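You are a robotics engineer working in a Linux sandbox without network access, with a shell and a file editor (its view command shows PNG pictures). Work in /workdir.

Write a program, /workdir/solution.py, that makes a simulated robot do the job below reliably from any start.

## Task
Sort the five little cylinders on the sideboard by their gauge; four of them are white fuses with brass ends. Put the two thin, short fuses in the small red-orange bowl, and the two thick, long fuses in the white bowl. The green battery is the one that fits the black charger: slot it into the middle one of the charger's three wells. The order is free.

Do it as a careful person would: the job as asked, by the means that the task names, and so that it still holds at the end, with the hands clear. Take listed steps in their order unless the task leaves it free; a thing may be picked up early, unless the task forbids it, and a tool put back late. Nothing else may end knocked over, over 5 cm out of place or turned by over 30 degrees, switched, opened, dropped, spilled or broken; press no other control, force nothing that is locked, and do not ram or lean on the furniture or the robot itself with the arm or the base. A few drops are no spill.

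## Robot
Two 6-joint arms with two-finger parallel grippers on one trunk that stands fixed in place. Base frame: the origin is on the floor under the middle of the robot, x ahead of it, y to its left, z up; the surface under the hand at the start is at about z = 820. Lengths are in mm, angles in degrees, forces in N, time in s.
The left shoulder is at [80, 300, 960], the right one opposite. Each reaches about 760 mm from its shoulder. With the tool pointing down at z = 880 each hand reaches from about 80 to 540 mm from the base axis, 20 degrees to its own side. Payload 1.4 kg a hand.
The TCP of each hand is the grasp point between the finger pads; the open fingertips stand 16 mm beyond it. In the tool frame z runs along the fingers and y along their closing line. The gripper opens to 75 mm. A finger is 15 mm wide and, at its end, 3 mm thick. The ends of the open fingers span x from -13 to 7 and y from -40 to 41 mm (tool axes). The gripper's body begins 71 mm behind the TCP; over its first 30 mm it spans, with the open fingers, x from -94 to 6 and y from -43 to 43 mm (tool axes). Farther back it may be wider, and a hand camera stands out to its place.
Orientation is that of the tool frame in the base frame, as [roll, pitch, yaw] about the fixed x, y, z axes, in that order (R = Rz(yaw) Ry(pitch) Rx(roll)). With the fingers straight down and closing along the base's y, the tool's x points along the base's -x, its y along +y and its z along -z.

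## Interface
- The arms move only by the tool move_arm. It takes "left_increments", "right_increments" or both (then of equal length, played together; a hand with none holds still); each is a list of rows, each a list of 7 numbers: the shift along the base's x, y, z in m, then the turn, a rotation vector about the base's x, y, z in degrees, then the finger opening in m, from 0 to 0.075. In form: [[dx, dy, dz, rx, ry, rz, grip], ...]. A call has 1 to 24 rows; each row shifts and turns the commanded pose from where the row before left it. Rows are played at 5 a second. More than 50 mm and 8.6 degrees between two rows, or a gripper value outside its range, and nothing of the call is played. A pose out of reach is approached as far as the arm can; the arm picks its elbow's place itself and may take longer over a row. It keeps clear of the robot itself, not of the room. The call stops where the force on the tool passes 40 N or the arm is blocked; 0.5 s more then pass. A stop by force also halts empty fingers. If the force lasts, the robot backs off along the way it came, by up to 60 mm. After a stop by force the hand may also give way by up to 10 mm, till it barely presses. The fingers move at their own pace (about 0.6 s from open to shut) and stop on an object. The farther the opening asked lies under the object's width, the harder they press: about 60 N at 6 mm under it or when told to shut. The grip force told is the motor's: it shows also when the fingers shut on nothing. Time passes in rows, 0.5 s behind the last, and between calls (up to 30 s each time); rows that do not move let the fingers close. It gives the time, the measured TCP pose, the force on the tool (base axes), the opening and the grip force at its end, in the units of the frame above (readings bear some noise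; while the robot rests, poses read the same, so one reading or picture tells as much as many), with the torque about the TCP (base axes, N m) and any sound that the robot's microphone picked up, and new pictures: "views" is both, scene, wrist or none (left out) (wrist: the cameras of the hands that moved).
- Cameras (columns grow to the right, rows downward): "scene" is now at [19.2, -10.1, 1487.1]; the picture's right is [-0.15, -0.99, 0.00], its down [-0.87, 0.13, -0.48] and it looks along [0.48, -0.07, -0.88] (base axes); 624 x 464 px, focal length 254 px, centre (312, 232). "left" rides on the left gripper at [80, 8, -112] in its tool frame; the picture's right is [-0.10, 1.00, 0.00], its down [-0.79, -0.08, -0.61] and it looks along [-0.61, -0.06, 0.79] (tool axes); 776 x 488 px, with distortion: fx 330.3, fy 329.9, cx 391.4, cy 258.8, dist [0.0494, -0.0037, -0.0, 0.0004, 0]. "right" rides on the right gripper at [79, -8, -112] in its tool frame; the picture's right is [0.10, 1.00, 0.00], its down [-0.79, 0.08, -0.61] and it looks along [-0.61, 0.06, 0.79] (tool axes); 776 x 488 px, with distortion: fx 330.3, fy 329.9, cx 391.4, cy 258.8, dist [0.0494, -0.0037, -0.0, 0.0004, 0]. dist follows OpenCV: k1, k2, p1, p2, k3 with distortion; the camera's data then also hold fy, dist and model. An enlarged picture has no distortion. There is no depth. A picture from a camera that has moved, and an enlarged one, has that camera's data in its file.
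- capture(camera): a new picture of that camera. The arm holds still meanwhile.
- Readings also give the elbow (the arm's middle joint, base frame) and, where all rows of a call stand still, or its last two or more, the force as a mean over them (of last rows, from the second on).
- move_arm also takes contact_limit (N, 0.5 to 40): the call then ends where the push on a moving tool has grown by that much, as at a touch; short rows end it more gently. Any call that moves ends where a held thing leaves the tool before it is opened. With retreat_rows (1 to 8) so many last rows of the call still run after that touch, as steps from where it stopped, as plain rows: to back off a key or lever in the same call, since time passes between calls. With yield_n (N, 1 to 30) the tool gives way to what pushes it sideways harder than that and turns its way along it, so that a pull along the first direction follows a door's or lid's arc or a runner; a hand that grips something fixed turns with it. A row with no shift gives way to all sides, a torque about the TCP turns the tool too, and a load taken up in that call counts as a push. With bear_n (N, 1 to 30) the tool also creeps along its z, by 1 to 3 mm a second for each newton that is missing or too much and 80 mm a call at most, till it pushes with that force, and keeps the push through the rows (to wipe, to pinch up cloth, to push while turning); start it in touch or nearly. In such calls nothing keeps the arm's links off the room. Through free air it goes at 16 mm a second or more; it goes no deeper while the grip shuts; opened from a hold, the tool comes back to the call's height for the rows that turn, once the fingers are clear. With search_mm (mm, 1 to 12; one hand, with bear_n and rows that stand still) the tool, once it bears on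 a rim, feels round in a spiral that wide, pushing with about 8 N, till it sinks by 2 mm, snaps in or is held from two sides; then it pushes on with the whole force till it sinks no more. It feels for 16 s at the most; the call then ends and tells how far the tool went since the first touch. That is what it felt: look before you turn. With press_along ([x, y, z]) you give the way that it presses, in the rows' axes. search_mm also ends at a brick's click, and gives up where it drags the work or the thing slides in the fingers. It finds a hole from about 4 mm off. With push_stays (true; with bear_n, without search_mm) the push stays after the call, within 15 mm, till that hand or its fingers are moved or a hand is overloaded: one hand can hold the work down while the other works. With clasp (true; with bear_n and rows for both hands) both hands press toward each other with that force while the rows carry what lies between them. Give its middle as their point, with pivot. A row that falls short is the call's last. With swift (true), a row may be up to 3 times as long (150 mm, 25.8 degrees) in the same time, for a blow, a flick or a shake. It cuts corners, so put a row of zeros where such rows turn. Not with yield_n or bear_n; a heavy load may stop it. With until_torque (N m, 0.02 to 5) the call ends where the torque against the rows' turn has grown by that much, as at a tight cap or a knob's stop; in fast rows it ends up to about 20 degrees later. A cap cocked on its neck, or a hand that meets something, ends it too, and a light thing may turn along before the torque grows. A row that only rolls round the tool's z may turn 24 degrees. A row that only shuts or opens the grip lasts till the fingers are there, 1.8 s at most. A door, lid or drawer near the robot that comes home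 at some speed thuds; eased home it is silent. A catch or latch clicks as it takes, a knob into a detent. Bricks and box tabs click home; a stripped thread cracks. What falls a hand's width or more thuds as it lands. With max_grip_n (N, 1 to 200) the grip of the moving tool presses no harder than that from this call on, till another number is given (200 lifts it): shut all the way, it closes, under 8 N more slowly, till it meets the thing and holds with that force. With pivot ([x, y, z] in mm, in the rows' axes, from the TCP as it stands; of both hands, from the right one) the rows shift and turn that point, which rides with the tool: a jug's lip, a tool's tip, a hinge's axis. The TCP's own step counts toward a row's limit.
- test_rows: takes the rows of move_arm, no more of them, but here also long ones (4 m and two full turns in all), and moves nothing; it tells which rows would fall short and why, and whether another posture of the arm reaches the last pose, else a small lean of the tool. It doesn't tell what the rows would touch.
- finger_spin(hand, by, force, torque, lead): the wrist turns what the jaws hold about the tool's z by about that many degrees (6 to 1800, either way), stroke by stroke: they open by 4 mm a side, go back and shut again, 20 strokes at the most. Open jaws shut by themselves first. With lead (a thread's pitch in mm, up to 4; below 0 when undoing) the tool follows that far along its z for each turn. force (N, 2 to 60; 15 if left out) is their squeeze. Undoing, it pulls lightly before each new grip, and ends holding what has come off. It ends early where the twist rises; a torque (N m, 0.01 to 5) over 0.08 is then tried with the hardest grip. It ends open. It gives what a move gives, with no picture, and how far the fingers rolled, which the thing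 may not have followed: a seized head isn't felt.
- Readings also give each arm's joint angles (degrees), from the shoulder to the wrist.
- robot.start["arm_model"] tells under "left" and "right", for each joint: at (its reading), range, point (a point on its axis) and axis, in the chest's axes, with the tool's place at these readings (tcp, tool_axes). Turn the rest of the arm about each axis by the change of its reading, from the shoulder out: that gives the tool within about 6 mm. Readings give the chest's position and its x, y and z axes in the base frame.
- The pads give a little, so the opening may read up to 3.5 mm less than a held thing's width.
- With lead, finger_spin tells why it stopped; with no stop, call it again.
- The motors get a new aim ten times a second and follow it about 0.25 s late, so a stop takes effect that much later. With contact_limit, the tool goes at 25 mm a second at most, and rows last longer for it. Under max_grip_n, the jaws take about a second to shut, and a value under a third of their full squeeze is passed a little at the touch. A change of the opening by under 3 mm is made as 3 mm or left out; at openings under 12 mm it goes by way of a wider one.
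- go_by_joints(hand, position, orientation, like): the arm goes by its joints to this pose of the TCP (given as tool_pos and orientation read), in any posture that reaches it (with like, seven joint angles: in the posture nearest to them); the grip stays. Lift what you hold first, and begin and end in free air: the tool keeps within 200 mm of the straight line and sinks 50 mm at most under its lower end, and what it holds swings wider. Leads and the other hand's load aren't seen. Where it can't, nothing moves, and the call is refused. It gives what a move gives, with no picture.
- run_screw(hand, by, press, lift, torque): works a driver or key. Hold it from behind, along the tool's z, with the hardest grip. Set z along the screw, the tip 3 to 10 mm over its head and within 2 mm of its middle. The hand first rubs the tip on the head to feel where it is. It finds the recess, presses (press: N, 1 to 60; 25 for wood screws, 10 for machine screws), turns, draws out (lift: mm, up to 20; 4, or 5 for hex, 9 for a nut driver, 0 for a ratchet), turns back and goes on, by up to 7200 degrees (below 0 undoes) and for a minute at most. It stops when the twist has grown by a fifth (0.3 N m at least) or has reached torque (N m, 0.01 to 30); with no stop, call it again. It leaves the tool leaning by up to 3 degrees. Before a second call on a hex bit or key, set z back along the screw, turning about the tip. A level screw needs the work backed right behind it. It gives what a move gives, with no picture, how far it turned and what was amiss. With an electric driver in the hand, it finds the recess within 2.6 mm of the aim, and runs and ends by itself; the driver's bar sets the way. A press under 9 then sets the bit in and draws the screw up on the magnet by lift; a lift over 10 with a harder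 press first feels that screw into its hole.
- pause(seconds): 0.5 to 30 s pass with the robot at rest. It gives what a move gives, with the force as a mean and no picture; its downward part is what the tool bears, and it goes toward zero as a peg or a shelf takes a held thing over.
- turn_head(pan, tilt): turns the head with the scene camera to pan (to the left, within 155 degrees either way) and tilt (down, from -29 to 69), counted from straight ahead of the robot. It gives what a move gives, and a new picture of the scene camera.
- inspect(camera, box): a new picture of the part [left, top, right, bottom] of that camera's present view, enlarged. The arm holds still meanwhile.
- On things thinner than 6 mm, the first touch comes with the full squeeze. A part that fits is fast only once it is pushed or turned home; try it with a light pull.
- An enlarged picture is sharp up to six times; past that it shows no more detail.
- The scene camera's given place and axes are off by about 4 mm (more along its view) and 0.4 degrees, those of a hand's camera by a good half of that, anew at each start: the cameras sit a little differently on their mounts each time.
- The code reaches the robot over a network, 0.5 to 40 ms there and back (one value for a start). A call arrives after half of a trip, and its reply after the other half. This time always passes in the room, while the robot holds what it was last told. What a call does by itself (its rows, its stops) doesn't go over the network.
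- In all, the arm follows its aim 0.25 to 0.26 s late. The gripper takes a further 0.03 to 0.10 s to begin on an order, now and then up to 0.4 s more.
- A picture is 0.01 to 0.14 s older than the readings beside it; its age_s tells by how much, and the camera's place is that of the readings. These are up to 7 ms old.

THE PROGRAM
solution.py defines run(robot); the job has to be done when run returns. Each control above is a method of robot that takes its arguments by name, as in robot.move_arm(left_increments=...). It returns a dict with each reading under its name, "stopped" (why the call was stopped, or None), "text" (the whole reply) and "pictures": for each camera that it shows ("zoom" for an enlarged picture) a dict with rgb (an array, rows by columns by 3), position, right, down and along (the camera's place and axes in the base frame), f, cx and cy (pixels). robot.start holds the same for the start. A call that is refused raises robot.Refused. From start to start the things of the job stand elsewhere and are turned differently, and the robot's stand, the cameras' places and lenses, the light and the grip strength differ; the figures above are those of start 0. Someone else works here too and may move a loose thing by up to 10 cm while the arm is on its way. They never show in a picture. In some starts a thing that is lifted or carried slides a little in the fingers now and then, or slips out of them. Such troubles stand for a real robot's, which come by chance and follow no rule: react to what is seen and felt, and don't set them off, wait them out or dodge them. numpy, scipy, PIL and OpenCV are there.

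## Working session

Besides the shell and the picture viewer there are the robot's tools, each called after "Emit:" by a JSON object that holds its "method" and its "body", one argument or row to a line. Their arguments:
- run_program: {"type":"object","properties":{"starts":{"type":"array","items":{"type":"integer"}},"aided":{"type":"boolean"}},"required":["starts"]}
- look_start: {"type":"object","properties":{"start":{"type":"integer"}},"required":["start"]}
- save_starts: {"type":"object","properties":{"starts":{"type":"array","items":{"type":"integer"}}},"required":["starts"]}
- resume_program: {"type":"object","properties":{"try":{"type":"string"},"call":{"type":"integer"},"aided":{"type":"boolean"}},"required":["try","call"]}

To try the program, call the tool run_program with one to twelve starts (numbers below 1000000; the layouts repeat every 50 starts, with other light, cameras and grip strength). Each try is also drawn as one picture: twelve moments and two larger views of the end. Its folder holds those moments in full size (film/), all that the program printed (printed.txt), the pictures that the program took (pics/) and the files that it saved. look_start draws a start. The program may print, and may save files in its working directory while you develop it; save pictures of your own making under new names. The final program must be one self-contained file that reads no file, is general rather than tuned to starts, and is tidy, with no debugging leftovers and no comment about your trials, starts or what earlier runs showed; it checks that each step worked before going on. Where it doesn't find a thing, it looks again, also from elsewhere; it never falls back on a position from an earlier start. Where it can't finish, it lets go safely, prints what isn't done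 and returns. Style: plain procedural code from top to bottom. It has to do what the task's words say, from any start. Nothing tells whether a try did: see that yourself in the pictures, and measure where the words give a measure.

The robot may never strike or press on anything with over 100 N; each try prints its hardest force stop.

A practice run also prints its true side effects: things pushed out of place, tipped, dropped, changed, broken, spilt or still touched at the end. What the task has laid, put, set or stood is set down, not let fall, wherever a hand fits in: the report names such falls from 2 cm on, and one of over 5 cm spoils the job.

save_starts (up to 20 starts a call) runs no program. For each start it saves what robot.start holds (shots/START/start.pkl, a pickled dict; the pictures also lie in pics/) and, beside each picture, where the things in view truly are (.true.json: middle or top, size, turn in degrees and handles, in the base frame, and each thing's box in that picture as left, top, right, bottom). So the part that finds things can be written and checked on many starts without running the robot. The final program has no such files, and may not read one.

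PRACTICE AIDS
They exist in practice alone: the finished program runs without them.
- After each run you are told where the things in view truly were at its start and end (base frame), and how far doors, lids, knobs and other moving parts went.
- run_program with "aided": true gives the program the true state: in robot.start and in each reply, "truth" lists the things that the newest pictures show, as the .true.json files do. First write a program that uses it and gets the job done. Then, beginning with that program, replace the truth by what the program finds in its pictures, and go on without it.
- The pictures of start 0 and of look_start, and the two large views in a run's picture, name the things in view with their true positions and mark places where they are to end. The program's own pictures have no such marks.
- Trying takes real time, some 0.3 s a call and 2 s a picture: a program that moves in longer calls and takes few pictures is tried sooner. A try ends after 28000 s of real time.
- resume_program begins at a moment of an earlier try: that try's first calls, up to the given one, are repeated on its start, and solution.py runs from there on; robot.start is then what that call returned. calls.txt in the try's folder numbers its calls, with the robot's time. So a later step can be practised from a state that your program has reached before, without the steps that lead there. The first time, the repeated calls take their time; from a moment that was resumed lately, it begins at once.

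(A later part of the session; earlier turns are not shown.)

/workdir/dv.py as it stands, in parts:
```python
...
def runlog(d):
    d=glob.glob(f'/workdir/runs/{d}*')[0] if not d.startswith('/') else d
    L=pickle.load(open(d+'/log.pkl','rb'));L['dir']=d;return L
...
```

```bash
cd /workdir && cat src/b_vision.py
```

```text
# ---------------------------------------------------------------- pictures

def view_of(picture):
    """A picture without distortion, with its camera's pose and a mask of what can be trusted."""
    rgb, f = picture['rgb'], picture['f']
    clear = np.full(rgb.shape[:2], 255, np.uint8)
    if 'dist' in picture:
        plain = np.array([[f, 0, picture['cx']], [0, f, picture['cy']], [0, 0, 1]])
        lens = plain.copy()
        lens[1, 1] = picture['fy']
        rgb, clear = (cv2.undistort(m, lens, np.array(picture['dist'], float), None, plain) for m in (rgb, clear))
    clear = cv2.erode(clear // 255, np.ones((7, 7), np.uint8), borderValue=0)
    u, _, v = np.linalg.svd(np.column_stack([picture['right'], picture['down'], picture['along']]))
    return {'rgb': rgb, 'clear': clear, 'tints': {}, 'p': np.array(picture['position'], float), 'R': u @ v,
            'f': f, 'centre': np.array([picture['cx'], picture['cy']]) - 0.5}


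def project(view, P):
    d = (P - view['p']) @ view['R']
    return view['centre'] + view['f'] * d[..., :2] / np.maximum(d[..., 2:], 1)


def on_plane(view, pixels, z):
    flat = (pixels - view['centre']) / view['f']
    d = np.concatenate([flat, np.ones(flat.shape[:-1] + (1,))], -1) @ view['R'].T
    return view['p'] + d * (z - view['p'][2]) / np.minimum(d[..., 2:], -1e-3)


def sample(image, pixels, degree=1, mode='nearest'):
    return map_coordinates(image, [pixels[..., 1], pixels[..., 0]], order=degree, mode=mode)


def visible(view, P):
    return sample(view['clear'], project(view, P), 0, 'constant') > 0


def hide(view, P):
    """Take the convex body with the corners P out of what the view is trusted for."""
    hull = cv2.convexHull(np.clip(project(view, P), -5000, 5000).astype(np.int32))
    cv2.fillConvexPoly(view['clear'], hull, 0)
    cv2.polylines(view['clear'], [hull], True, 0, int(view['f'] / 35))


def tint(view, name):
    """A map of how much each pixel has of a colour; a clear edge is a step of about one."""
    if name not in view['tints']:
        r, g, b = cv2.split(cv2.GaussianBlur(view['rgb'].astype(np.float32), (0, 0), 0.8))
        top = np.maximum(np.maximum(r, g), b) + 40
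        if name == 'brass':
            m = np.clip(10 * (np.minimum(g, r) - b - 0.33 * np.maximum(r - b, 0)) / top - 0.3, 0, 1)
        elif name == 'green':
            m = np.clip((g - r) / top / 0.3, 0, 1) * (b - g < 0.4 * (g - r) + 2)
        elif name == 'red':
            m = np.clip((r - g - 0.17 * top) / 45, 0, 1)
        elif name == 'light':
            m = 1.5 * np.log(np.minimum(np.minimum(r, g), b) + 60)
        elif name == 'dark':
            m = -2 * np.log(top)
        else:
            m = 4 * (b - r) / top - 0.6 * np.log(top)
        view['tints'][name] = m.astype(np.float32)
    return view['tints'][name]


def tube_outline(eye, t, start, end, ends, count):
    """The outline of a stretch of a cylinder: its points, their tangents and their outward normals.

    Of the two ends, 'face' counts the end face in, 'band' only the mantle, None leaves the end out.
    """
    c, a, radius = t['c'], t['a'], TUBES[t['kind']][0]
    toward = eye - c - a * ((eye - c) @ a)
    grazing = np.arccos(min(radius / max(np.linalg.norm(toward), 1), 0.99))
    toward = unit(toward)
    across = np.cross(a, toward)
    along = np.linspace(start, end, count + 2)[1:-1, None]
    P, T, N = [], [], []
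    for angle in (grazing, -grazing):
        out = np.cos(angle) * toward + np.sin(angle) * across
        P.append(c + a * along + radius * out)
        T.append(np.tile(a, (count, 1)))
        N.append(np.tile(out, (count, 1)))
    for place, axial, how in ((start, -a, ends[0]), (end, a, ends[1])):
        if how:
            far_rim = how == 'face' and (eye - c - a * place) @ axial > 0
            angle = np.linspace(-0.9, 0.9, 6)[:, None] + np.pi * far_rim
            out = np.cos(angle) * toward + np.sin(angle) * across
            P.append(c + a * place + radius * out)
            T.append(np.cos(angle) * across - np.sin(angle) * toward)
            N.append(unit(axial + out * far_rim))
    return np.vstack(P), np.vstack(T), np.vstack(N)


def wells_outline():
    y, side, along = grid((-WELL_PITCH, 0, WELL_PITCH), range(0, 360, 90), np.linspace(-0.75, 0.75, 6))
    N, T = heading(side), heading(side + 90)
    return np.outer(y, [0, 1, 0]) + WELL_HALF * (N + along[:, None] * T), T, N


def box_outline(eye, box, rounding, count):
    """The outline of a box with rounded edges, without its foot, in the box's own axes."""
    middle, half = box.mean(0), np.ptp(box, axis=0) / 2 - rounding
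    faces = np.vstack([heading(np.arange(0.0, 360, 90)), UP])
    P, T, N = [], [], []
    for i, j in ((0, 1), (1, 2), (2, 3), (3, 0), (0, 4), (1, 4), (2, 4), (3, 4)):
        edge = middle + half * (faces[i] + faces[j])
        if ((eye - edge) @ faces[i]) * ((eye - edge) @ faces[j]) < 0:
            along = np.cross(faces[i], faces[j])
            out = unit(np.cross(along, eye - edge))
            out *= np.sign(out @ (faces[i] + faces[j]))
            steps = np.linspace(-0.8, 0.8, count if j == 4 else 3)[:, None]
            P.append(edge + rounding * out + steps * half * along)
            T.append(np.tile(along, (len(steps), 1)))
            N.append(np.tile(out, (len(steps), 1)))
    return [np.vstack(rows + [np.zeros((0, 3))]) for rows in (P, T, N)]


def charger_axes(charger):
    return np.column_stack([charger['a'], np.cross(UP, charger['a']), UP])


def outline(eye, t):
    """The parts of a thing's outline as seen from eye: (tint inside, points, tangents, normals)."""
    kind = t['kind']
    if kind in CAPS:
        half = TUBES[kind][1]
        body = half - CAPS[kind]
        return [('brass', *tube_outline(eye, t, -half, -body, ('face', 'band'), 5)),
                ('brass', *tube_outline(eye, t, body, half, ('band', 'face'), 5)),
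                ('light', *tube_outline(eye, t, -body, body, (None, None), 6))]
    if kind == 'battery':
        sunk = t['a'][2] > 0.9 and t.get('in_well')
        start = CHARGER_TOP + 3 - t['c'][2] if sunk else -SLEEVE
        return [('green', *tube_outline(eye, t, start, SLEEVE, (None if sunk else 'band', 'band'), 16))]
    if kind in BOWLS:
        radius, height = BOWLS[kind]
        N = heading(bearing(t['c'] - eye) + np.arange(-180.0, 180, 5))
        P = t['c'] + height * UP + radius * N
        if kind == 'red':
            knee = t['c'] + KNEE[1] * height * UP + KNEE[0] * radius * N
            wall = np.cross(np.cross(UP, N), P - knee)
            P = np.where(np.sum((eye - P) * wall, 1, keepdims=True) > 0, knee, P)
        thirds = np.array_split(np.arange(len(P)), 3)
        return [('red' if kind == 'red' else 'light', P[i], np.cross(UP, N[i]), N[i]) for i in thirds]
    axes = charger_axes(t)
    eye = (eye - t['c']) @ axes
    parts = [('dark', *wells_outline()), ('slate', *box_outline(eye, CHARGER_BOX, 1.0, 10)),
             ('red', *box_outline(eye, SWITCH_BOX, 1.5, 4))]
    return [(name, t['c'] + P @ axes.T, T @ axes.T, N @ axes.T) for name, P, T, N in parts if len(P)]


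def likeness(view, t, shifts=np.zeros((1, 3))):
    """How well the picture shows the thing's outline, from 0 to 1, for each shift of the thing."""
    margin = 3.0 if t['kind'] in BOWLS else 2.0
    logs = []
    for name, P, _, N in outline(view['p'], t):
        P = P + shifts[:, None]
        image = tint(view, name)
        step = sample(image, project(view, P - margin * N)) - sample(image, project(view, P + margin * N))
        seen = visible(view, P)
        mean = np.sum(np.clip(step / 0.6, -0.5, 1) * seen, 1) / np.maximum(seen.sum(1), 0.5 * seen.shape[1])
        logs.append(np.log(np.maximum(mean, 0.2 if name == 'light' and t['kind'] in CAPS else 0.02)))
    return np.exp(np.mean(logs, 0))


def edges(view, t, reach):
    """The picture's edges within reach (mm) of the thing's outline: points, pixels, pixel normals."""
    found = []
    reach = max(2.0, np.ceil(reach * view['f'] / np.linalg.norm(t['c'] - view['p'])))
    offsets = np.arange(-reach - 3, reach + 3.1, 0.5)
    for name, P, T, N in outline(view['p'], t):
        pixel = project(view, P)
        tangent = unit(project(view, P + 0.1 * T) - pixel)
        normal = tangent[:, ::-1] * [1, -1]
        normal *= np.sign(np.sum(normal * (project(view, P + 0.1 * N) - pixel), 1))[:, None]
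        line = pixel[:, None] + normal[:, None] * offsets[:, None]
        profile = sum(sample(tint(view, name), line + k * tangent[:, None]) for k in (-1, 0, 1)) / 3
        fall = -8 * gaussian_filter1d(profile, 2, axis=1, order=1)
        peak = (fall >= np.roll(fall, 1, 1)) & (fall >= np.roll(fall, -1, 1))
        merit = (fall * peak * np.exp(-0.5 * (offsets / reach) ** 2))[:, 6:-6]
        i, k = np.arange(len(P)), np.argmax(merit, 1) + 6
        before, top, after = fall[i, k - 1], fall[i, k], fall[i, k + 1]
        offset = offsets[k] + 0.25 * (before - after) / np.minimum(before - 2 * top + after, -1e-9)
        good = (merit.max(1) > 0.15) & visible(view, P)
        found.append((P[good], (pixel + normal * offset[:, None])[good], normal[good]))
    return [np.vstack(column) for column in zip(*found)]


def misfit(view, P, pixels, normals, tolerance, swell=0.0):
    """How far the points lie off their edges, which blur has shifted outward by swell pixels.

    It counts in about pixels, and little beyond the tolerance (mm).
    """
    scale = np.linalg.norm(P - view['p'], axis=1) / view['f']
    off = np.sum((project(view, P) - pixels) * normals, 1) + swell
    return soften(off * scale, tolerance) / np.hypot(scale, 0.3)


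def refine(views, t, freedom, reaches=(3, 1.5, 1), axes=np.eye(3)):
    """Fit a thing to the pictures' edges; freedom is its leeway in shift and turn along the axes."""
    def motion(x):
        return axes @ (x[:6] * freedom)[:3], spin(axes @ (x[:6] * freedom)[3:])

    def residuals(x):
        shift, turn = motion(x)
        return np.concatenate([x] + [0.5 * misfit(view, t['c'] + shift + P @ turn.T, pixels, normals, reach / 2, swell)
                                     for swell, (view, P, pixels, normals) in zip(x[6:], matches)])

    x = np.zeros(6 + len(views))
    shift, turn = motion(x)
    for reach in reaches:
        matches = []
        for view in views:
            P, pixels, normals = edges(view, dict(t, c=t['c'] + shift, a=turn @ t['a']), reach)
            matches.append((view, (P - t['c'] - shift) @ turn, pixels, normals))
        x = least_squares(residuals, x, ftol=1e-4).x
        shift, turn = motion(x)
    t = dict(t, c=t['c'] + shift, a=turn @ t['a'])
    return dict(t, score=max(likeness(view, t)[0] for view in views))


def level_shifts(span, step):
    steps = np.arange(-span, span + 0.01, step)
    return np.column_stack(grid(steps, steps, [0]))


def search(view, t, shifts, turns=(0,)):
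    """The best of the given shifts and level turns of a thing."""
    best = dict(t, score=-1)
    for turn in turns:
        turned = dict(t, a=about(2, turn) @ t['a'])
        scores = likeness(view, turned, shifts)
        if scores.max() > best['score']:
            best = dict(turned, c=t['c'] + shifts[np.argmax(scores)], score=scores.max())
    return best


def patches(view, mask, z, smallest, largest, step):
    """For each patch of a mask with a fitting area (mm2), places all over it on the plane z."""
    count, labels, stats, middles = cv2.connectedComponentsWithStats(mask.astype(np.uint8) & view['clear'])
    for i in range(1, count):
        middle = on_plane(view, middles[i], z)
        area = stats[i, cv2.CC_STAT_AREA] * (np.linalg.norm(middle - view['p']) / view['f']) ** 2
        if smallest < area < largest and 250 < middle[0] < 850 and abs(middle[1]) < 650:
            places = on_plane(view, np.argwhere(labels == i)[:, ::-1].astype(float), z)
            places[:, :2] = np.round(places[:, :2] / step) * step
            yield np.unique(places.round(1), axis=0)


def candidates(view, t, places, anchor, turns):
    """For each level turn, the best pose of the thing that has its point anchor at one of the places."""
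    middle = places.mean(0)
    for turn in turns:
        R = about(2, turn)
        yield search(view, dict(t, c=middle - R @ anchor, a=R @ t['a']), places - middle)


def axis_points(t, count=9):
    radius, half = TUBES[t['kind']]
    return t['c'] + np.linspace(radius - half, half - radius, count)[:, None] * t['a']


def overlap(one, other):
    if one['kind'] not in TUBES or other['kind'] not in TUBES:
        return one['kind'] == other['kind']
    gap = np.linalg.norm((axis_points(one)[:, None] - axis_points(other))[..., :2], axis=-1).min()
    return gap < 0.7 * (TUBES[one['kind']][0] + TUBES[other['kind']][0])


def confirm(view, guesses, freedom, least):
    """Refine the better guesses and keep those that stand the test."""
    found = []
    for guess in sorted(guesses, key=lambda t: -t['score'])[:60]:
        if guess['score'] > 0.6 * least and not any(overlap(guess, t) for t in found):
            t = refine([view], guess, freedom, (4, 2, 1))
            if t['score'] > least:
                found.append(t)
    return found


def find_fuses(view):
    guesses = []
    for kind, cap in CAPS.items():
        radius, half = TUBES[kind]
        mask = cv2.GaussianBlur(tint(view, 'brass'), (0, 0), 1.5) > 0.4
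        for places in patches(view, mask, TABLE + radius, 0.4 * radius * cap, 9 * radius * cap, 2.5):
            guesses += candidates(view, thing(kind, UP, [1, 0, 0]), places, [half - cap / 2, 0, 0], range(0, 360, 10))
    return confirm(view, guesses, (10, 10, 0.1, 0.1, 0.1, 20), 0.55)


def find_fuses_in(view, bowl):
    """Guesses at the fuses in a bowl, by their brass alone, as touching ones have no clear outline."""
    def cover(start, end, aside):
        along, across = grid(np.linspace(start, end, 6)[1:-1], radius * np.array(aside))
        P = t['c'] + 0.5 * radius * UP + np.outer(along, t['a']) + np.outer(across, np.cross(UP, t['a']))
        return sample(brass, project(view, P + shifts[:, None])).mean(1)

    highlight = 2 * int(2.5 * view['f'] / np.linalg.norm(bowl['c'] - view['p'])) + 1
    brass = cv2.morphologyEx(tint(view, 'brass') * view['clear'], cv2.MORPH_CLOSE, np.ones((highlight, highlight)))
    guesses, shifts = [], level_shifts(30, 1.5)
    for kind, cap in CAPS.items():
        radius, half = TUBES[kind]
        for turn in range(0, 180, 6):
            t = thing(kind, bowl['c'] + 2 * radius * UP, heading(turn))
            caps = [cover(way * half, way * (half - cap), (-0.5, 0, 0.5)) for way in (-1, 1)]
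            beside = [cover(half, half - cap, [side]) + cover(-half, cap - half, [side]) for side in (-1.3, 1.3)]
            score = np.min(caps, 0) - cover(cap - half, half - cap, [0]) - 0.2 * np.min(beside, 0)
            guesses += [dict(t, c=t['c'] + shifts[i], score=score[i]) for i in np.flatnonzero(score > 0.5)]
    return guesses


def find_battery(view, floor=TABLE):
    mask = cv2.GaussianBlur(tint(view, 'green'), (0, 0), 1.5) > 0.4
    found = []
    for height, axis, turns in ((25, UP, [0]), (7, [1, 0, 0], range(0, 180, 10))):
        guesses = []
        for places in patches(view, mask, floor + height, 80, 1500, 2):
            guesses += candidates(view, thing('battery', UP, axis), places, np.zeros(3), turns)
        found += confirm(view, guesses, (10, 10, 0.1, 0.1, 0.1, 20), 0.55)
    return found


def nub_contrast(view, c, a):
    """How clearly the picture shows a nub standing out of the battery's end along a."""
    sight = unit(c + SLEEVE * a - view['p'])
    along, aside = np.meshgrid(np.arange(2.6, 3.7, 0.2), np.arange(-3.5, 3.6, 0.25), indexing='ij')
    along = along + SLEEVE + 6 * max(sight @ a, 0)
    P = c + along[..., None] * a + aside[..., None] * unit(np.cross(a, sight))
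    profile = sample(tint(view, 'light'), project(view, P)).mean(0)
    return np.abs(np.diff(profile)).sum() - abs(profile[-1] - profile[0])


def find_bowls(view):
    light = tint(view, 'light')
    masks = {'red': cv2.GaussianBlur(tint(view, 'red'), (0, 0), 0.02 * view['f']) > 0.3,
             'white': cv2.GaussianBlur(light, (0, 0), 3) > np.percentile(light, 99) - 0.8}
    guesses = []
    for kind, (_, height) in BOWLS.items():
        for places in patches(view, masks[kind], TABLE + height, 2500, 1e6, 3):
            guesses += candidates(view, thing(kind, UP), places, height * UP, [0])
    return confirm(view, guesses, (10, 10, 0.1, 0.1, 0.1, 0.1), 0.45)


def find_charger(view):
    switch = SWITCH_BOX.mean(0)
    guesses = []
    for places in patches(view, tint(view, 'red') > 0.5, CHARGER_TOP + switch[2], 60, 400, 2):
        guesses += candidates(view, thing('charger', UP, [1, 0, 0]), places, switch, range(0, 360, 5))
    return confirm(view, guesses, (10, 10, 0.1, 0.1, 0.1, 10), 0.5)
```

```bash
cd /workdir && cat > z1.py <<'E'
from dv import *
L=runlog('021_start44')
ims=[]
for n,tag,x in L['notes']:
    if 130<=n<=200: print(n,tag,str(x)[:200])
for n in range(133,196):
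    name,k,r=L['calls'][n-1]
    if r['pictures']: print(n,name,list(r['pictures']))
E
python3 z1.py | cut -c1-240; cat mont.py; sed -n 55,140p runs/021_start44/out.txt | cut -c1-260
```

```text
132 survey ([{'kind': 'battery', 'c': array([696.6, -27.2, 857. ]), 'a': array([0., 0., 1.]), 'in_well': True, 'score': np.float64(1.8845550135562295)}, {'kind': 'thick', 'c': array([611. ,  53.4, 830.2]), 'a': 
135 again ({'kind': 'thick', 'c': array([611. ,  53.4, 830.2]), 'a': array([ 0.5, -0.9,  0. ]), 'score': np.float64(0.9814560775741603)}, {'kind': 'thick', 'c': array([608.8,  57.5, 829.9]), 'a': array([ 0.5, -
145 survey ([{'kind': 'battery', 'c': array([696.6, -27.3, 857. ]), 'a': array([0., 0., 1.]), 'in_well': True, 'score': np.float64(1.882912786383378)}, {'kind': 'thick', 'c': array([610.9,  53.3, 830.2]), 'a': a
148 again ({'kind': 'thin', 'c': array([501.3, -13. , 827. ]), 'a': array([-1. ,  0.1,  0. ]), 'score': np.float64(0.585762360319061)}, {'kind': 'thin', 'c': array([500.6, -12.5, 826.6]), 'a': array([-1. ,  0.1
151 again ({'kind': 'thin', 'c': array([500.6, -12.5, 826.6]), 'a': array([-1. ,  0.1,  0. ]), 'score': np.float64(0.6587481839520256)}, {'kind': 'thin', 'c': array([500.8, -14.3, 826.6]), 'a': array([-1. ,  0.
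163 inhand ({'kind': 'thin', 'c': array([ 617.3, -288. ,  913. ]), 'a': array([-1. , -0.1, -0. ]), 'score': np.float64(0.6191829774591381)},)
163 again ({'kind': 'red', 'c': array([ 612.6, -273.9,  820. ]), 'a': array([ 0., -0.,  1.]), 'score': np.float64(0.9513674519059159)}, {'kind': 'red', 'c': array([ 615.5, -275.9,  819.3]), 'a': array([ 0., -0.
163 tubes_in ({'kind': 'red', 'c': array([ 615.5, -275.9,  819.3]), 'a': array([ 0., -0.,  1.]), 'score': np.float64(0.9513674519059159)}, [{'kind': 'thin', 'c': array([ 617. , -277.4,  833.3]), 'a': array([1., 0.
172 again ({'kind': 'red', 'c': array([ 615.5, -275.9,  819.3]), 'a': array([ 0., -0.,  1.]), 'score': np.float64(0.9513674519059159)}, {'kind': 'red', 'c': array([ 615.4, -276.7,  819.2]), 'a': array([-0., -0.
172 tubes_in ({'kind': 'red', 'c': array([ 615.4, -276.7,  819.2]), 'a': array([-0., -0.,  1.]), 'score': np.float64(0.9883148338168452)}, [{'kind': 'thin', 'c': array([ 618.4, -263.2,  833.2]), 'a': array([1., 0.
176 survey ([{'kind': 'battery', 'c': array([696.7, -27.3, 857. ]), 'a': array([0., 0., 1.]), 'in_well': True, 'score': np.float64(1.8857354615864002)}, {'kind': 'thick', 'c': array([610.9,  53.3, 830.2]), 'a': 
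184 survey ([{'kind': 'battery', 'c': array([696.6, -27.2, 857. ]), 'a': array([0., 0., 1.]), 'in_well': True, 'score': np.float64(1.8881064967105263)}, {'kind': 'thick', 'c': array([610.9,  53.4, 830.2]), 'a': 
187 again ({'kind': 'thick', 'c': array([610.9,  53.4, 830.2]), 'a': array([ 0.5, -0.9,  0. ]), 'score': np.float64(0.9743040308014512)}, {'kind': 'thick', 'c': array([609. ,  57.5, 829.9]), 'a': array([ 0.5, -
197 survey ([{'kind': 'battery', 'c': array([696.6, -27.3, 857. ]), 'a': array([0., 0., 1.]), 'in_well': True, 'score': np.float64(1.8853887256823088)}, {'kind': 'thick', 'c': array([611. ,  53.3, 830.2]), 'a': 
200 again ({'kind': 'thick', 'c': array([611.1, -44.4, 830.2]), 'a': array([ 0.4, -0.9,  0. ]), 'score': np.float64(0.9584177699391829)}, {'kind': 'thick', 'c': array([611.1, -41. , 829.5]), 'a': array([ 0.4, -
135 move_arm ['left']
138 move_arm ['left']
143 inspect ['zoom']
144 inspect ['zoom']
145 inspect ['zoom']
148 move_arm ['right']
151 move_arm ['right']
163 move_arm ['right']
172 move_arm ['right']
174 inspect ['zoom']
175 inspect ['zoom']
176 inspect ['zoom']
179 move_arm ['left']
182 inspect ['zoom']
183 inspect ['zoom']
184 inspect ['zoom']
187 move_arm ['left']
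190 move_arm ['left']
195 inspect ['zoom']
import sys,cv2,numpy as np
def mont(files,cols=2,out='/workdir/m.png',scale=1.0):
    ims=[cv2.imread(f) if isinstance(f,str) else f for f in files]
    if scale!=1: ims=[cv2.resize(i,None,fx=scale,fy=scale,interpolation=cv2.INTER_AREA if scale<1 else cv2.INTER_CUBIC) for i in ims]
    H=max(i.shape[0] for i in ims);W=max(i.shape[1] for i in ims)
    rows=(len(ims)+cols-1)//cols
    M=np.zeros((H*rows,W*cols,3),np.uint8)
    for k,i in enumerate(ims):
        M[k//cols*H:k//cols*H+i.shape[0],k%cols*W:k%cols*W+i.shape[1]]=i
    cv2.imwrite(out,M)
if __name__=='__main__':
    mont(sys.argv[3:],int(sys.argv[1]),scale=float(sys.argv[2]))
124  sink (0) [0.54 0.54 1.4] [-0.02 0.10 -0.20] lead [5.4 -1.5 8.3] F [4.1 -0.30 -0.50]
128  find_again <red [615.2 -274.3 818.9] [-0.00 -0.00 1.00] 0.97> d [0.53 1.3 -0.11]
128  tubes_in (<thin [3.0 1.5 14.0] [1.00 0.00 0.00] 0.64>)
132  survey (<battery [696.6 -27.2 857.0] [0.00 0.00 1.00] 1.88> <thick [611.0 53.4 830.2] [0.50 -0.86 0.00] 0.98> <thick [611.2 -44.5 830.2] [0.40 -0.91 0.00] 0.96> <red [612.6 -273.9 820.0] [0.00 -0.00 1.00] 0.95> <white [550.0 183.7 820.0] [-0.00 0.00 1.00]
132  choose {hand=left thing=<thick [611.0 53.4 830.2] [0.50 -0.86 0.00] 0.98> p=[607.7 57.3 839.8] opening=42.50 cost=2.69 pitch=40.00 held=<thick [2.3 0.00 10.6] [0.77 -0.00 -0.64] > put_cost=0.41 relay=None}
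135  find_again <thick [608.8 57.5 829.9] [0.50 -0.87 -0.00] 0.51> d [-2.1 4.2 -0.34]
137  sink (38) [-2.1 0.92 36.5] [0.31 0.37 0.14] lead [4.0 -3.0 -6.5] F [-4.1 1.8 0.50]
138 !! TROUBLE in find_again the thick fuse is not where it was
145  survey (<battery [696.6 -27.3 857.0] [0.00 0.00 1.00] 1.88> <thick [610.9 53.3 830.2] [0.50 -0.86 0.00] 0.98> <thick [611.1 -44.4 830.2] [0.40 -0.91 -0.00] 0.95> <red [612.6 -273.9 820.0] [0.00 -0.00 1.00] 0.95> <white [550.0 183.7 820.0] [-0.00 0.00 1.00
145  choose {hand=right thing=<thin [501.3 -13.0 827.0] [-1.00 0.06 0.00] 0.59> p=[498.2 -12.8 838.5] opening=36.00 cost=3.41 pitch=25.00 held=<thin [2.0 0.00 11.7] [0.91 -0.00 -0.42] > put_cost=2.81 relay=None}
148  find_again <thin [500.6 -12.5 826.6] [-1.00 0.05 0.00] 0.66> d [-0.68 0.46 -0.36]
150  sink (38) [1.4 0.10 40.3] [0.05 -0.26 0.10] lead [0.41 -2.2 -6.4] F [0.70 0.60 2.1]
151  find_again <thin [501.6 -14.3 826.1] [-1.00 0.06 -0.00] 0.80> d [0.94 -1.8 -0.53]
152  centre_over [-0.46 -0.41 38.8] [-0.37 0.27 0.42]
153  sink (22) [0.91 0.71 24.0] [0.24 -0.18 0.11] lead [-0.04 -2.4 -7.0] F [-6.1 -2.9 -0.90]
153  centre_over [0.91 0.71 24.0] [0.24 -0.18 0.11]
154  sink (8) [0.13 -0.11 9.9] [0.15 -0.18 0.07] lead [-0.16 -2.2 -9.0] F [4.0 2.9 2.0]
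155  sink (0) [-0.26 -0.31 2.7] [-0.09 0.15 0.05] lead [0.11 -1.9 -11.7] F [1.4 2.3 4.4]
156  sink (0) [-0.35 -0.11 2.4] [-0.09 0.25 0.05] lead [0.49 -1.8 -14.2] F [-2.1 -1.6 3.6]
157  sink (0) [-0.37 -0.32 2.3] [-0.02 -0.06 0.09] lead [0.86 -1.5 -16.4] F [-3.1 -1.6 6.2]
158  sink (0) [-0.28 -0.12 2.5] [-0.03 -0.16 0.09] lead [1.1 -1.4 -18.9] F [3.0 3.5 7.2]
161  pick <thin [2.3 0.00 10.5] [0.90 -0.00 -0.43] > 12.40
163 >find_in_hand <thin [2.3 0.00 10.5] [0.90 -0.00 -0.43] >
163  find_in_hand <thin [2.3 0.00 10.5] [0.90 -0.00 -0.43] >
163  find_again <red [615.5 -275.9 819.3] [0.00 -0.00 1.00] 1.00> d [2.9 -2.0 -0.73]
163  tubes_in (<thin [1.5 -1.5 14.0] [1.00 0.00 0.00] 0.74>)
163 >set_down <thin [616.1 -291.6 841.0] [-1.00 -0.04 -0.00] > [0.43 -0.14 -0.89]
165  centre_over [0.47 0.35 81.2] [-0.05 -0.45 -0.02]
166  sink (30) [-0.80 -0.28 19.6] [-0.23 1.2 -0.02] lead [2.2 -3.0 7.1] F [11.0 0.60 0.30]
167  sink (8) [-0.05 0.54 8.5] [0.14 0.27 0.11] lead [2.2 -3.6 6.5] F [14.8 0.60 -0.30]
168  sink (0) [-0.65 -0.49 -0.85] [0.20 -0.22 0.01] lead [2.9 -3.1 7.4] F [12.8 1.6 0.60]
172  find_again <red [615.4 -276.7 819.2] [-0.00 -0.00 1.00] 0.99> d [-0.09 -0.78 -0.07]
172  tubes_in (<thin [3.0 13.5 14.0] [1.00 0.00 0.00] 0.61>)
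176  survey (<battery [696.7 -27.3 857.0] [0.00 0.00 1.00] 1.89> <thick [610.9 53.3 830.2] [0.50 -0.86 0.00] 0.98> <thick [611.1 -44.4 830.2] [0.41 -0.91 -0.00] 0.96> <red [612.6 -273.9 820.0] [0.00 -0.00 1.00] 0.95> <white [550.0 183.7 820.0] [-0.00 0.00 1.00
176  choose {hand=left thing=<thick [610.9 53.3 830.2] [0.50 -0.86 0.00] 0.98> p=[608.5 59.0 838.7] opening=42.50 cost=13.96 pitch=50.00 held=<thick [2.5 -0.00 10.2] [0.64 0.00 -0.77] > relay=([512.0 0.00 820.0] -33.57)}
179 !! TROUBLE in find_again the thick fuse is not where it was
184  survey (<battery [696.6 -27.2 857.0] [0.00 0.00 1.00] 1.89> <thick [610.9 53.4 830.2] [0.50 -0.86 0.00] 0.97> <red [612.6 -273.9 820.0] [0.00 -0.00 1.00] 0.95> <thick [611.0 -44.4 830.2] [0.40 -0.91 -0.00] 0.95> <white [550.0 183.7 820.0] [-0.00 0.00 1.00
184  choose {hand=left thing=<thick [610.9 53.4 830.2] [0.50 -0.86 0.00] 0.97> p=[607.6 57.4 839.8] opening=42.50 cost=16.69 pitch=40.00 held=<thick [2.3 -0.00 10.6] [0.77 0.00 -0.64] > put_cost=0.41 relay=None}
187  find_again <thick [609.0 57.5 829.9] [0.50 -0.87 -0.00] 0.51> d [-1.9 4.1 -0.28]
189  sink (38) [0.79 -0.93 39.3] [-0.21 -0.15 0.26] lead [2.8 -1.7 -5.9] F [-6.5 2.4 0.00]
190 !! TROUBLE in find_again the thick fuse is not where it was
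197  survey (<battery [696.6 -27.3 857.0] [0.00 0.00 1.00] 1.89> <thick [611.0 53.3 830.2] [0.50 -0.86 0.00] 0.98> <thick [611.1 -44.4 830.2] [0.40 -0.91 0.00] 0.96> <red [612.6 -273.9 820.0] [0.00 -0.00 1.00] 0.95> <white [549.9 183.7 820.0] [-0.00 0.00 1.00]
197  choose {hand=left thing=<thick [611.1 -44.4 830.2] [0.40 -0.91 0.00] 0.96> p=[603.7 -32.2 840.6] opening=42.50 cost=17.49 pitch=50.00 held=<thick [-1.1 -0.00 17.6] [0.64 0.00 -0.77] > relay=([512.0 0.00 820.0] -33.57)}
200  find_again <thick [611.1 -41.0 829.5] [0.39 -0.92 -0.00] 0.66> d [0.04 3.4 -0.68]
202  sink (38) [-0.55 0.51 40.8] [0.18 -0.01 0.05] lead [1.1 -2.1 -12.3] F [-7.1 3.1 1.5]
203  find_again <thick [611.9 -43.1 828.5] [0.39 -0.92 -0.00] 0.48> d [0.83 -2.1 -1.00]
203  centre_over [-0.88 0.22 37.2] [0.32 0.31 0.23]
204  sink (22) [3.3 -4.0 34.0] [-0.63 -1.6 0.04] lead [-2.2 2.3 -20.4] F [6.0 -3.0 2.5]
207  centre_over [-0.51 0.75 16.4] [0.10 0.46 -0.09]
208  sink (8) [2.4 -0.73 17.3] [-0.38 -0.65 -0.10] lead [2.4 1.4 -9.9] F [0.10 0.40 2.5]
209  sink (0) [-0.09 1.3 -1.3] [0.21 -0.15 0.26] lead [2.7 -0.08 -8.6] F [-8.4 3.9 1.9]
212  pick <thick [-2.5 -0.00 17.6] [0.65 0.00 -0.76] > 19.20
215 >find_in_hand <thick [-2.5 -0.00 17.6] [0.65 0.00 -0.76] >
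215  find_in_hand <thick [-2.5 -0.00 17.6] [0.65 0.00 -0.76] >
215 >set_down <thick [512.0 0.00 831.2] [-0.83 0.55 0.00] > [0.64 -0.42 -0.65]
219  centre_over [0.67 -0.75 84.2] [-0.18 -0.45 0.18]
220  sink (30) [1.1 -2.5 32.4] [-0.16 -0.09 -0.05] lead [3.2 -2.6 -2.6] F [1.1 -0.10 1.4]
221  sink (8) [-0.45 -0.55 7.6] [-0.10 -0.00 0.05] lead [3.6 -2.1 -2.2] F [1.6 0.30 2.4]
222  sink (0) [-0.46 -1.5 0.60] [-0.16 -0.09 -0.05] lead [4.0 -0.72 -2.8] F [2.3 -0.80 1.7]
230  survey (<battery [696.7 -27.2 857.0] [0.00 0.00 1.00] 1.89> <thick [610.9 53.5 830.2] [0.50 -0.86 0.00] 0.98> <red [612.6 -273.9 820.0] [0.00 -0.00 1.00] 0.95> <white [548.6 187.1 820.0] [-0.00 0.00 1.00] 0.89> <charger [698.7 -29.2 856.0] [1.00 0.01 0.00
230  choose {hand=left thing=<thick [508.9 0.08 830.2] [0.84 -0.54 -0.00] 0.79> p=[506.3 1.8 838.4] opening=42.50 cost=0.60 pitch=25.00 held=<thick [0.62 0.00 8.8] [0.91 0.00 -0.42] > put_cost=0.00 relay=None}
233  find_again <thick [508.8 -1.1 829.7] [0.84 -0.55 -0.00] 0.63> d [-0.14 -1.2 -0.46]
235  sink (38) [-2.4 0.56 45.6] [0.03 0.14 -0.02] lead [6.2 -1.8 -0.92] F [-9.8 6.5 -1.4]
236  find_again <thick [509.4 -1.4 829.1] [0.84 -0.55 -0.00] 0.77> d [0.58 -0.32 -0.65]
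238  centre_over [-0.38 -0.69 46.6] [0.09 0.22 -0.02]
239  sink (22) [0.12 -0.33 23.9] [-0.18 -0.33 0.02] lead [3.2 1.8 -3.6] F [7.6 -4.9 1.2]
239  centre_over [0.12 -0.33 23.9] [-0.18 -0.33 0.02]
240  sink (8) [0.28 -0.57 13.4] [-0.10 -0.39 -0.24] lead [2.8 2.4 -8.8] F [-5.9 3.0 0.80]
241  sink (0) [0.63 0.53 -0.81] [-0.00 -0.10 -0.18] lead [2.2 1.8 -7.9] F [0.30 -0.60 1.00]
244  pick <thick [0.18 0.00 7.9] [0.91 -0.00 -0.42] > 19.20
246 >find_in_hand <thick [0.18 0.00 7.9] [0.91 -0.00 -0.42] >
246  find_in_hand <thick [0.18 0.00 7.9] [0.91 -0.00 -0.42] >
246  find_again <white [546.4 188.9 818.7] [-0.00 -0.00 1.00] 0.61> d [-2.3 1.8 -1.3]
246  tubes_in ()
246 >set_down <thick [546.4 188.9 841.4] [-0.97 0.22 -0.00] > [0.41 -0.09 -0.91]
249  centre_over [-0.99 -0.75 65.7] [0.12 -0.04 -0.07]
250  sink (30) [1.4 -0.06 38.6] [-0.23 -0.97 0.19] lead [4.9 1.8 -0.50] F [3.2 -1.2 0.30]
251  sink (8) [1.2 0.44 12.6] [-0.09 -0.51 -0.11] lead [3.6 1.4 -4.9] F [-0.10 -1.00 1.3]
252  sink (0) [0.86 0.17 0.15] [0.02 -0.12 -0.11] lead [2.7 1.3 -5.0] F [-0.30 -0.40 1.9]
257  find_again <white [547.1 188.3 818.2] [0.00 0.00 1.00] 0.80> d [0.74 -0.63 -0.50]
257  tubes_in (<thick [1.5 -1.5 20.5] [-0.95 0.31 0.00] 0.69>)
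261  survey (<battery [696.6 -27.2 857.0] [0.00 0.00 1.00] 1.89> <thick [610.9 53.5 830.2] [0.50 -0.86 0.00] 0.98> <red [612.6 -273.9 820.0] [0.00 -0.00 1.00] 0.95> <white [548.7 187.0 820.0] [-0.00 0.00 1.00] 0.87> <charger [698.6 -29.2 856.0] [1.00 0.01 0.00
261  choose {hand=left thing=<thick [610.9 53.5 830.2] [0.50 -0.86 0.00] 0.98> p=[602.1 62.0 842.7] opening=32.50 cost=22.97 pitch=30.00 held=<thick [-3.8 -0.00 17.1] [0.87 0.00 -0.50] > put_cost=1.15 relay=None}
264  find_again <thick [612.6 52.9 829.8] [0.50 -0.87 0.00] 0.92> d [1.7 -0.61 -0.45]
266  sink (38) [-2.8 0.13 46.7] [-0.21 -0.57 -0.52] lead [3.4 0.22 -8.4] F [2.0 -1.4 1.9]
267  find_again <thick [615.7 54.0 829.0] [0.50 -0.87 -0.00] 0.75> d [3.1 1.1 -0.74]
```

```bash
cd /workdir && cat src/e_move.py
```

```text
# ---------------------------------------------------------------- moving

class Trouble(Exception):
    """A step cannot go on as planned."""


def order(arm, rows, **options):
    """Play rows and keep track of the commanded pose; tells whether they ran to their end."""
    reply = arm['reply'] = arm['robot'].move_arm(**{arm['hand'] + '_increments': rows}, **options)
    if reply['stopped'] or 'out of reach' in reply['text']:
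        arm['command'] = reading(reply, arm['hand'])[:2]
        return False
    for row in np.array(rows):
        arm['command'] = arm['command'][0] + 1000 * row[:3], spin(row[3:6]) @ arm['command'][1]
    return True


def pose_of(arm):
    return true_pose(arm['hand'], arm['error'], reading(arm['reply'], arm['hand']))


def width_of(arm):
    return arm['reply'][arm['hand'] + '_gripper_width']


def check_hold(arm):
    if arm['held'] and width_of(arm) < 2 * TUBES[arm['held']['kind']][0] - 5.5:
        name, arm['held'] = NAMES[arm['held']['kind']], None
        raise Trouble(f'the {name} is not in the fingers')


def play(arm, poses, pace=22.0, **options):
    """Lead the commanded pose through poses; tells whether it got to their end."""
    rows = []
    p0, R0 = arm['command']
    for p, R in poses:
        turn = spin_of(R @ R0.T)
        count = int(max(np.linalg.norm(p - p0) / pace, np.linalg.norm(turn) / 6)) + 1
        rows += [[*((p - p0) / count / 1000).tolist(), *(turn / count).tolist(), arm['opening'] / 1000]] * count
        p0, R0 = p, R
    went = all(order(arm, rows[start:start + 24], **options) for start in range(0, len(rows), 24))
    check_hold(arm)
    return went


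def set_jaws(arm, opening):
    arm['opening'] = float(opening)
    for _ in range(3):
        if order(arm, [[0.0] * 6 + [opening / 1000]] * 3):
            break


def as_read(arm, p, R):
    return forward(arm['hand'], joints_for(arm, p, R))


def step_to(arm, p, R, via=(), **options):
    """Move to a true pose, making up for how far the soft joints now trail their command."""
    (p0, R0), (p1, R1, _) = arm['command'], reading(arm['reply'], arm['hand'])
    lead, twist = p0 - p1, spin_of(R0 @ R1.T)
    lead *= min(1, LEASH / (np.linalg.norm(lead) + 1e-6))
    twist *= min(1, 4 / (np.linalg.norm(twist) + 1e-6))
    poses = [as_read(arm, point, R) for point in (*via, p)]
    return play(arm, [(point + lead, spin(twist) @ axes) for point, axes in poses], **options)


def lowest(arm, R):
    """How far the gripper and what it holds reach under the TCP."""
    points = gripper_points(75)
    if arm['held']:
        points = np.vstack([points, surface_points(arm['held'])])
    return -(points @ R[2]).min()


def lifted(arm, p, R, height):
    """The point so much higher, drawn toward the shoulder as far as the arm's reach asks."""
    options = p + height * UP + np.outer(np.arange(0, 150, 3), unit((shoulder(arm['hand']) - p) * [1, 1, 0]))
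    return options[np.argmax(slack(arm, options, R) > 2)]


def aloft(arm, p, R):
    return lifted(arm, p, R, max(CARRY_HEIGHT + lowest(arm, R) - p[2], 0))


def lag(arm):
    """How far the hand stays above its command."""
    return reading(arm['reply'], arm['hand'])[0][2] - arm['command'][0][2]


def rise(arm):
    """Go straight up until the hand is above everything on the table."""
    p, R = pose_of(arm)
    height = CARRY_HEIGHT + lowest(arm, R) - p[2]
    if height > 8:
        if lag(arm) > 0:  # cease to press first, so that nothing is dragged along
            play(arm, [(arm['command'][0] + (lag(arm) + 4) * UP, arm['command'][1])])
        way = [lifted(arm, p, R, h) for h in np.linspace(0, height + 6, int(height / 12) + 2)[1:]]
        step_to(arm, way[-1], R, way[:-1], pace=14.0)


def travel(arm, p, R):
    """Go to a true pose above the things, joint by joint, without dipping on the way."""
    hand = arm['hand']
    for _ in range(3):
        rise(arm)
        start, end = inverse(hand, *arm['command']), joints_for(arm, p, R)
        count = int(max(np.linalg.norm(p - pose_of(arm)[0]) / 17, np.abs(end - start).max() / 4.5)) + 1
        poses = []
        for q in np.linspace(start, end, count + 1)[1:]:
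            point, axes = forward(hand, q + arm['error'][:6])
            poses.append(as_read(arm, aloft(arm, point + arm['error'][6:9], axes), axes))
        if play(arm, poses):
            return
    raise Trouble(f'the {hand} arm does not get to its place')


def park(arm):
    """Take an empty hand out of the head camera's view."""
    p, R = np.array([230.0, -400.0 * SIDE[arm['hand']], 1000.0]), tool_frame(-20.0 * SIDE[arm['hand']], 10.0)
    if np.linalg.norm(pose_of(arm)[0] - p) > 40:
        rise(arm)
        arm['opening'] = 75.0
        travel(arm, p, R)
        arm['command'] = reading(arm['reply'], arm['hand'])[:2]


def sink(arm, p, R, heights):
    """Come down toward a pose in stages; tells how far above it the hand has come to rest."""
    for height in heights:
        above = pose_of(arm)[0][2] - p[2]
        via = [lifted(arm, p, R, h) for h in np.arange(above - 15, height + 5, -15)]
        if not step_to(arm, lifted(arm, p, R, height), R, via, contact_limit=TOUCH):
            break
    return pose_of(arm)[0][2] - p[2]


def pressing(arm):
    """Whether the hand stays behind a command that leads it downward by more than friction explains."""
    return lag(arm) > LEASH - 1


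def touch_down(arm, p, R, tolerance):
    """Come down the last stretch to a pose, or until something bears the hand; tells how far off it is."""
    sink(arm, p, R, [8])
    arrivals = 0
    for _ in range(5):
        if pressing(arm) or arm['reply']['stopped'] or arrivals >= 2:
            break
        if sink(arm, p, R, [0]) < tolerance:
            arrivals += 2 if np.linalg.norm((pose_of(arm)[0] - p)[:2]) < 2 else 1
    offset = pose_of(arm)[0] - p
    return max(offset[2], 0.6 * np.hypot(*offset[:2]))


def centre_over(arm, p, R, tolerance):
    """Correct the hand sideways, at its present height, until it stands as nearly over p as it reaches."""
    for _ in range(5):
        now = pose_of(arm)[0]
        target = lifted(arm, p, R, now[2] - p[2])
        if np.linalg.norm((now - p)[:2]) < np.linalg.norm((target - p)[:2]) + tolerance:
            break
        step_to(arm, target, R)


# ---------------------------------------------------------------- looking

def look(arm):
    order(arm, [[0.0] * 6 + [arm['opening'] / 1000]] * 2, views='wrist')
    check_hold(arm)
    return hand_view(arm['reply']['pictures'][arm['hand']], arm['reply'], arm['hand'], arm['error'])


def box_around(view, point, half_width):
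    height, width = view['rgb'].shape[:2]
    half = max(half_width * view['f'] / ((point - view['p']) @ view['R'][:, 2]), width / 12)
    half = np.minimum([half, half * height / width], [width / 2, height / 2])
    middle = np.clip(project(view, point), half, [width, height] - half)
    return [int(x) for x in (*(middle - half), *(middle + half))]


def look_closely(arm, view, point, half_width):
    """An enlarged part of a hand's view."""
    reply = arm['robot'].inspect(camera=arm['hand'], box=box_around(view, point, half_width))
    return hand_view(reply['pictures']['zoom'], arm['reply'], arm['hand'], arm['error'])


def find_all(view):
    return find_fuses(view) + find_battery(view) + find_bowls(view) + find_charger(view)


def merge(found):
    things = []
    for t in sorted(found, key=lambda t: -t['score']):
        twin = any(overlap(t, u) or t['kind'] == u['kind'] == 'battery' for u in things)
        if not twin:
            things.append(t)
    return things


def outside_bowls(view, found, things):
    """Those of the found things that are not cylinders seen through the mouth of a bowl."""
    def through_mouth(t, bowl):
        radius, height = BOWLS[bowl['kind']]
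        crossing = on_plane(view, project(view, t['c']), TABLE + height)
        return np.linalg.norm((crossing - bowl['c'])[:2]) < radius

    bowls = [t for t in things if t['kind'] in BOWLS]
    return [t for t in found if t['kind'] not in TUBES or not any(through_mouth(t, bowl) for bowl in bowls)]


def on_charger(view, t, charger):
    """A lying cylinder that is seen against the charger's top lies on it, not on the table."""
    if t['kind'] not in TUBES or standing(t):
        return t
    c = on_plane(view, project(view, t['c']), CHARGER_TOP + TUBES[t['kind']][0])
    return dict(t, c=c) if distance(c - 12 * UP, charger) < 0 else t


def survey(robot, head, wide):
    """Map the table from enlarged parts of the head camera's view; gives the things and the views."""
    parts = [(530, y, 255) for y in (290, -15, -320)]
    if wide:
        parts += [(x, y, 200) for x in (440, 700) for y in (420, 140, -140, -420)]
    views = [view_of(robot.inspect(camera='scene', box=box_around(head, np.array([x, y, TABLE]), half))
                     ['pictures']['zoom']) for x, y, half in parts]
    found = [t for view in views for t in find_all(view)]
    found = outside_bowls(head, found, merge(found))
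    charger = first(merge(found), 'charger')
    if charger:
        found = [on_charger(head, t, charger) for t in found]
        wells = [dict(thing('battery', charger['c'] + UP + y * np.cross(UP, charger['a'])), in_well=True)
                 for y in (0, -WELL_PITCH, WELL_PITCH)]
        wells = [search(view, t, level_shifts(3, 1)) for t in wells for view in views]
        found += [dict(t, score=t['score'] + 1) for t in wells if t['score'] > 0.6]
    return merge(found), views


def free_spots(views, things, leaving):
    """Bare places on the table between the arms, the handiest first."""
    x, y = np.meshgrid(np.arange(280.0, 720, 2), np.arange(-260.0, 260, 2), indexing='ij')
    P = np.stack([x, y, 0 * x + TABLE], -1)
    view = views[1]
    shade = np.log(cv2.GaussianBlur(view['rgb'].astype(np.float32), (0, 0), 1.2) + 20)
    shade = np.stack([sample(shade[..., k], project(view, P)) for k in range(3)], -1)
    busy = (np.hypot(*np.gradient(shade, axis=(0, 1))).max(-1) > 0.06) | ~visible(view, P)
    busy &= distance(P + 7 * UP, leaving) > (28 if standing(leaving) else 14)
    _, labels = cv2.connectedComponents(1 - cv2.dilate(busy.astype(np.uint8), np.ones((3, 3), np.uint8)))
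    around = labels[(np.abs(np.min([distance(P, t) for t in things], 0) - 25) < 10) & (labels > 0)]
    bare = np.pad(labels == np.argmax(np.bincount(around, minlength=2)), 1)
    room = 2 * cv2.distanceTransform(bare.astype(np.uint8), cv2.DIST_L2, 5)[1:-1, 1:-1]
    for t in things:
        if t is not leaving:
            room = np.minimum(room, distance(P + 7 * UP, t) - 5)
    reach = np.maximum(*(np.linalg.norm((P - shoulder(hand))[..., :2], axis=-1) for hand in SIDE))
    merit = np.where(room > 30, np.minimum(room, 58) - 0.2 * np.maximum(reach, 460), -np.inf)
    spots = []
    while np.isfinite(merit.max()) and len(spots) < 6:
        spots.append(P.reshape(-1, 3)[np.argmax(merit)])
        merit[np.linalg.norm(P - spots[-1], axis=-1) < 35] = -np.inf
    return spots


def calibrate(arm, things):
    """Learn the arm's errors from views of the mapped things in varied postures."""
    hand = arm['hand']
    middle = np.mean([t['c'] for t in things if t['kind'] not in BOWLS] or [[550, 0, TABLE]], 0)
    outward = bearing(middle - shoulder(hand))
    span = np.linalg.norm((middle - shoulder(hand))[:2])
    sightings = []
    for short, swing, tilt, roll in ((70, 0, 12, 0), (40, 0, 12, 75), (80, 30, 25, 0), (110, 0, 45, 0),
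                                     (80, -30, 25, 0), (40, 0, 12, -75), (-10, 0, 32, 0),
                                     (120, 0, 10, 40), (120, 0, 10, -40), (160, 0, 25, 0)):
        if len(sightings) < 7:
            p = shoulder(hand) + max(span - short, 340) * heading(outward)
            R = tool_frame(outward + swing, tilt, roll)
            travel(arm, lifted(arm, p, R, 0), R)
            seen = sighting(look(arm), things)
            if seen:
                sightings.append(seen)
                arm['error'], _ = fit_error(hand, arm['error'], sightings)
    if len(sightings) < 4:
        raise Trouble(f'the {hand} camera does not see the mapped things')
    misfits = fit_error(hand, arm['error'], sightings)[1]
    sightings = [seen for seen, m in zip(sightings, misfits) if m < max(1.3, np.median(misfits) * 1.5)]
    arm['error'], _ = fit_error(hand, arm['error'], sightings)
    arm['calibrated'] = True


def find_again(view, t, span):
    """A mapped thing as a hand's camera sees it close by, within span of where it was."""
    turns = (0,) if t['kind'] in BOWLS else range(-12, 13, 4)
    guess = search(view, t, level_shifts(span, min(span / 8, 3)), turns)
    fitted = refine([view], guess, (5, 5, 1.5, 0.1, 0.1, 5))
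    seen = fitted if fitted['score'] > guess['score'] - 0.15 else guess
    if seen['score'] < 0.45:
        raise Trouble(f"the {NAMES[t['kind']]} is not where it was")
    return seen


def find_standing(view, battery, span, things):
    """The standing battery from its side, where only its size in the picture tells how far away it is."""
    sight = view['R'][:, 2]
    for t in things:
        if t['kind'] in CAPS and view['p'] @ sight < t['c'] @ sight < battery['c'] @ sight:
            hide(view, surface_points(t))
    steps = np.arange(-90, 91, 2.5)
    shifts = np.column_stack(grid(steps, steps, np.arange(-6, 6.1, 1.5)))
    merit = likeness(view, battery, shifts) - 0.005 * np.minimum(np.linalg.norm(shifts, axis=1), 15)
    guess = refine([view], dict(battery, c=battery['c'] + shifts[np.argmax(merit)]), (6, 6, 5, 0.1, 0.1, 0.1))
    if guess['score'] < 0.6 or np.linalg.norm(guess['c'] - battery['c']) > span:
        raise Trouble('the battery is not where it was')
    return guess


def find_in_hand(arm, view):
    """Where the held cylinder is; if it has clearly slid in the fingers, that is noted."""
    p, R = pose_of(arm)
    view = dict(view, clear=view['whole'])
    held = in_base(arm['held'], p, R)
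    shifts, across = np.outer(np.arange(-16, 16.1, 1), held['a']), np.cross(held['a'], R[:, 1])
    guesses = [search(view, dict(held, a=spin(angle * R[:, 1]) @ held['a']), shifts + aside * across)
               for angle in (0, -8, 8, -16, 16) for aside in (0, -3, 3)]
    guess = max(guesses, key=lambda t: t['score'] - 0.2 * np.linalg.norm(t['a'] - held['a']))
    guess = refine([view], guess, (2, 1, 2, 1, 3, 1), axes=R)
    if guess['score'] < 0.45:
        return held
    if np.linalg.norm(guess['c'] - held['c']) > 8 or np.linalg.norm(guess['a'] - held['a']) > 0.1:
        arm['held'] = in_tool(guess, p, R)
    return guess


def tubes_in(view, bowl):
    """The cylinders that a hand's view shows in a bowl."""
    radius, height = BOWLS[bowl['kind']]
    mouth = np.zeros_like(view['clear'])
    rim = project(view, bowl['c'] + height * UP + radius * heading(np.arange(0.0, 360, 10)))
    cv2.fillConvexPoly(mouth, cv2.convexHull(np.clip(rim, -5000, 5000).astype(np.int32)), 1)
    view = dict(view, clear=view['clear'] & mouth)
    found = find_fuses_in(view, bowl) + find_battery(view, TABLE + 8)
    return [t for t in merge(found) if within(t, bowl)]


def look_down(arm, point, swing=0):
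    """Look at a point on the table from as steeply above as the arm's reach allows."""
    outward = bearing(point - shoulder(arm['hand'])) + swing
    for tilt in range(-10, 41, 5):
        R = tool_frame(outward, tilt)
        p = point + 240 * (UP - np.tan(np.radians(tilt + 22)) * heading(outward)) - R @ CAMERA
        if slack(arm, p, R) > 4:
            break
    arm['opening'] = 0.0 if arm['held'] else 75.0
    travel(arm, lifted(arm, p, R, 0), R)
    return look(arm)


def look_into(arm, bowl):
    """The cylinders in a bowl, measured from the bowl."""
    view = look_down(arm, bowl['c'])
    bowl = find_again(view, bowl, 24)
    return [dict(t, c=t['c'] - bowl['c']) for t in tubes_in(view, bowl)]


def examine(arm, battery):
    """Tell from above whether the battery stands or lies, and find the plus end of a lying one."""
    floor = battery['c'][2] - (25 if standing(battery) else 7)
    for swing in (0, 35, -35):
        view = look_closely(arm, look_down(arm, battery['c'], swing), battery['c'], 60)
        seen = max(find_battery(view, floor), key=lambda t: t['score'], default=None)
        if seen and seen['score'] > 0.7 and not standing(seen):
            fitted = refine([view], seen, (5, 5, 5, 4, 4, 4))
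            way = max((1, -1), key=lambda way: nub_contrast(view, fitted['c'], way * fitted['a']))
            return dict(seen, a=way * seen['a'])
        if standing(battery):
            return battery
        if seen and seen['score'] > 0.7:
            return seen
    return dict(battery, unclear=True)
```

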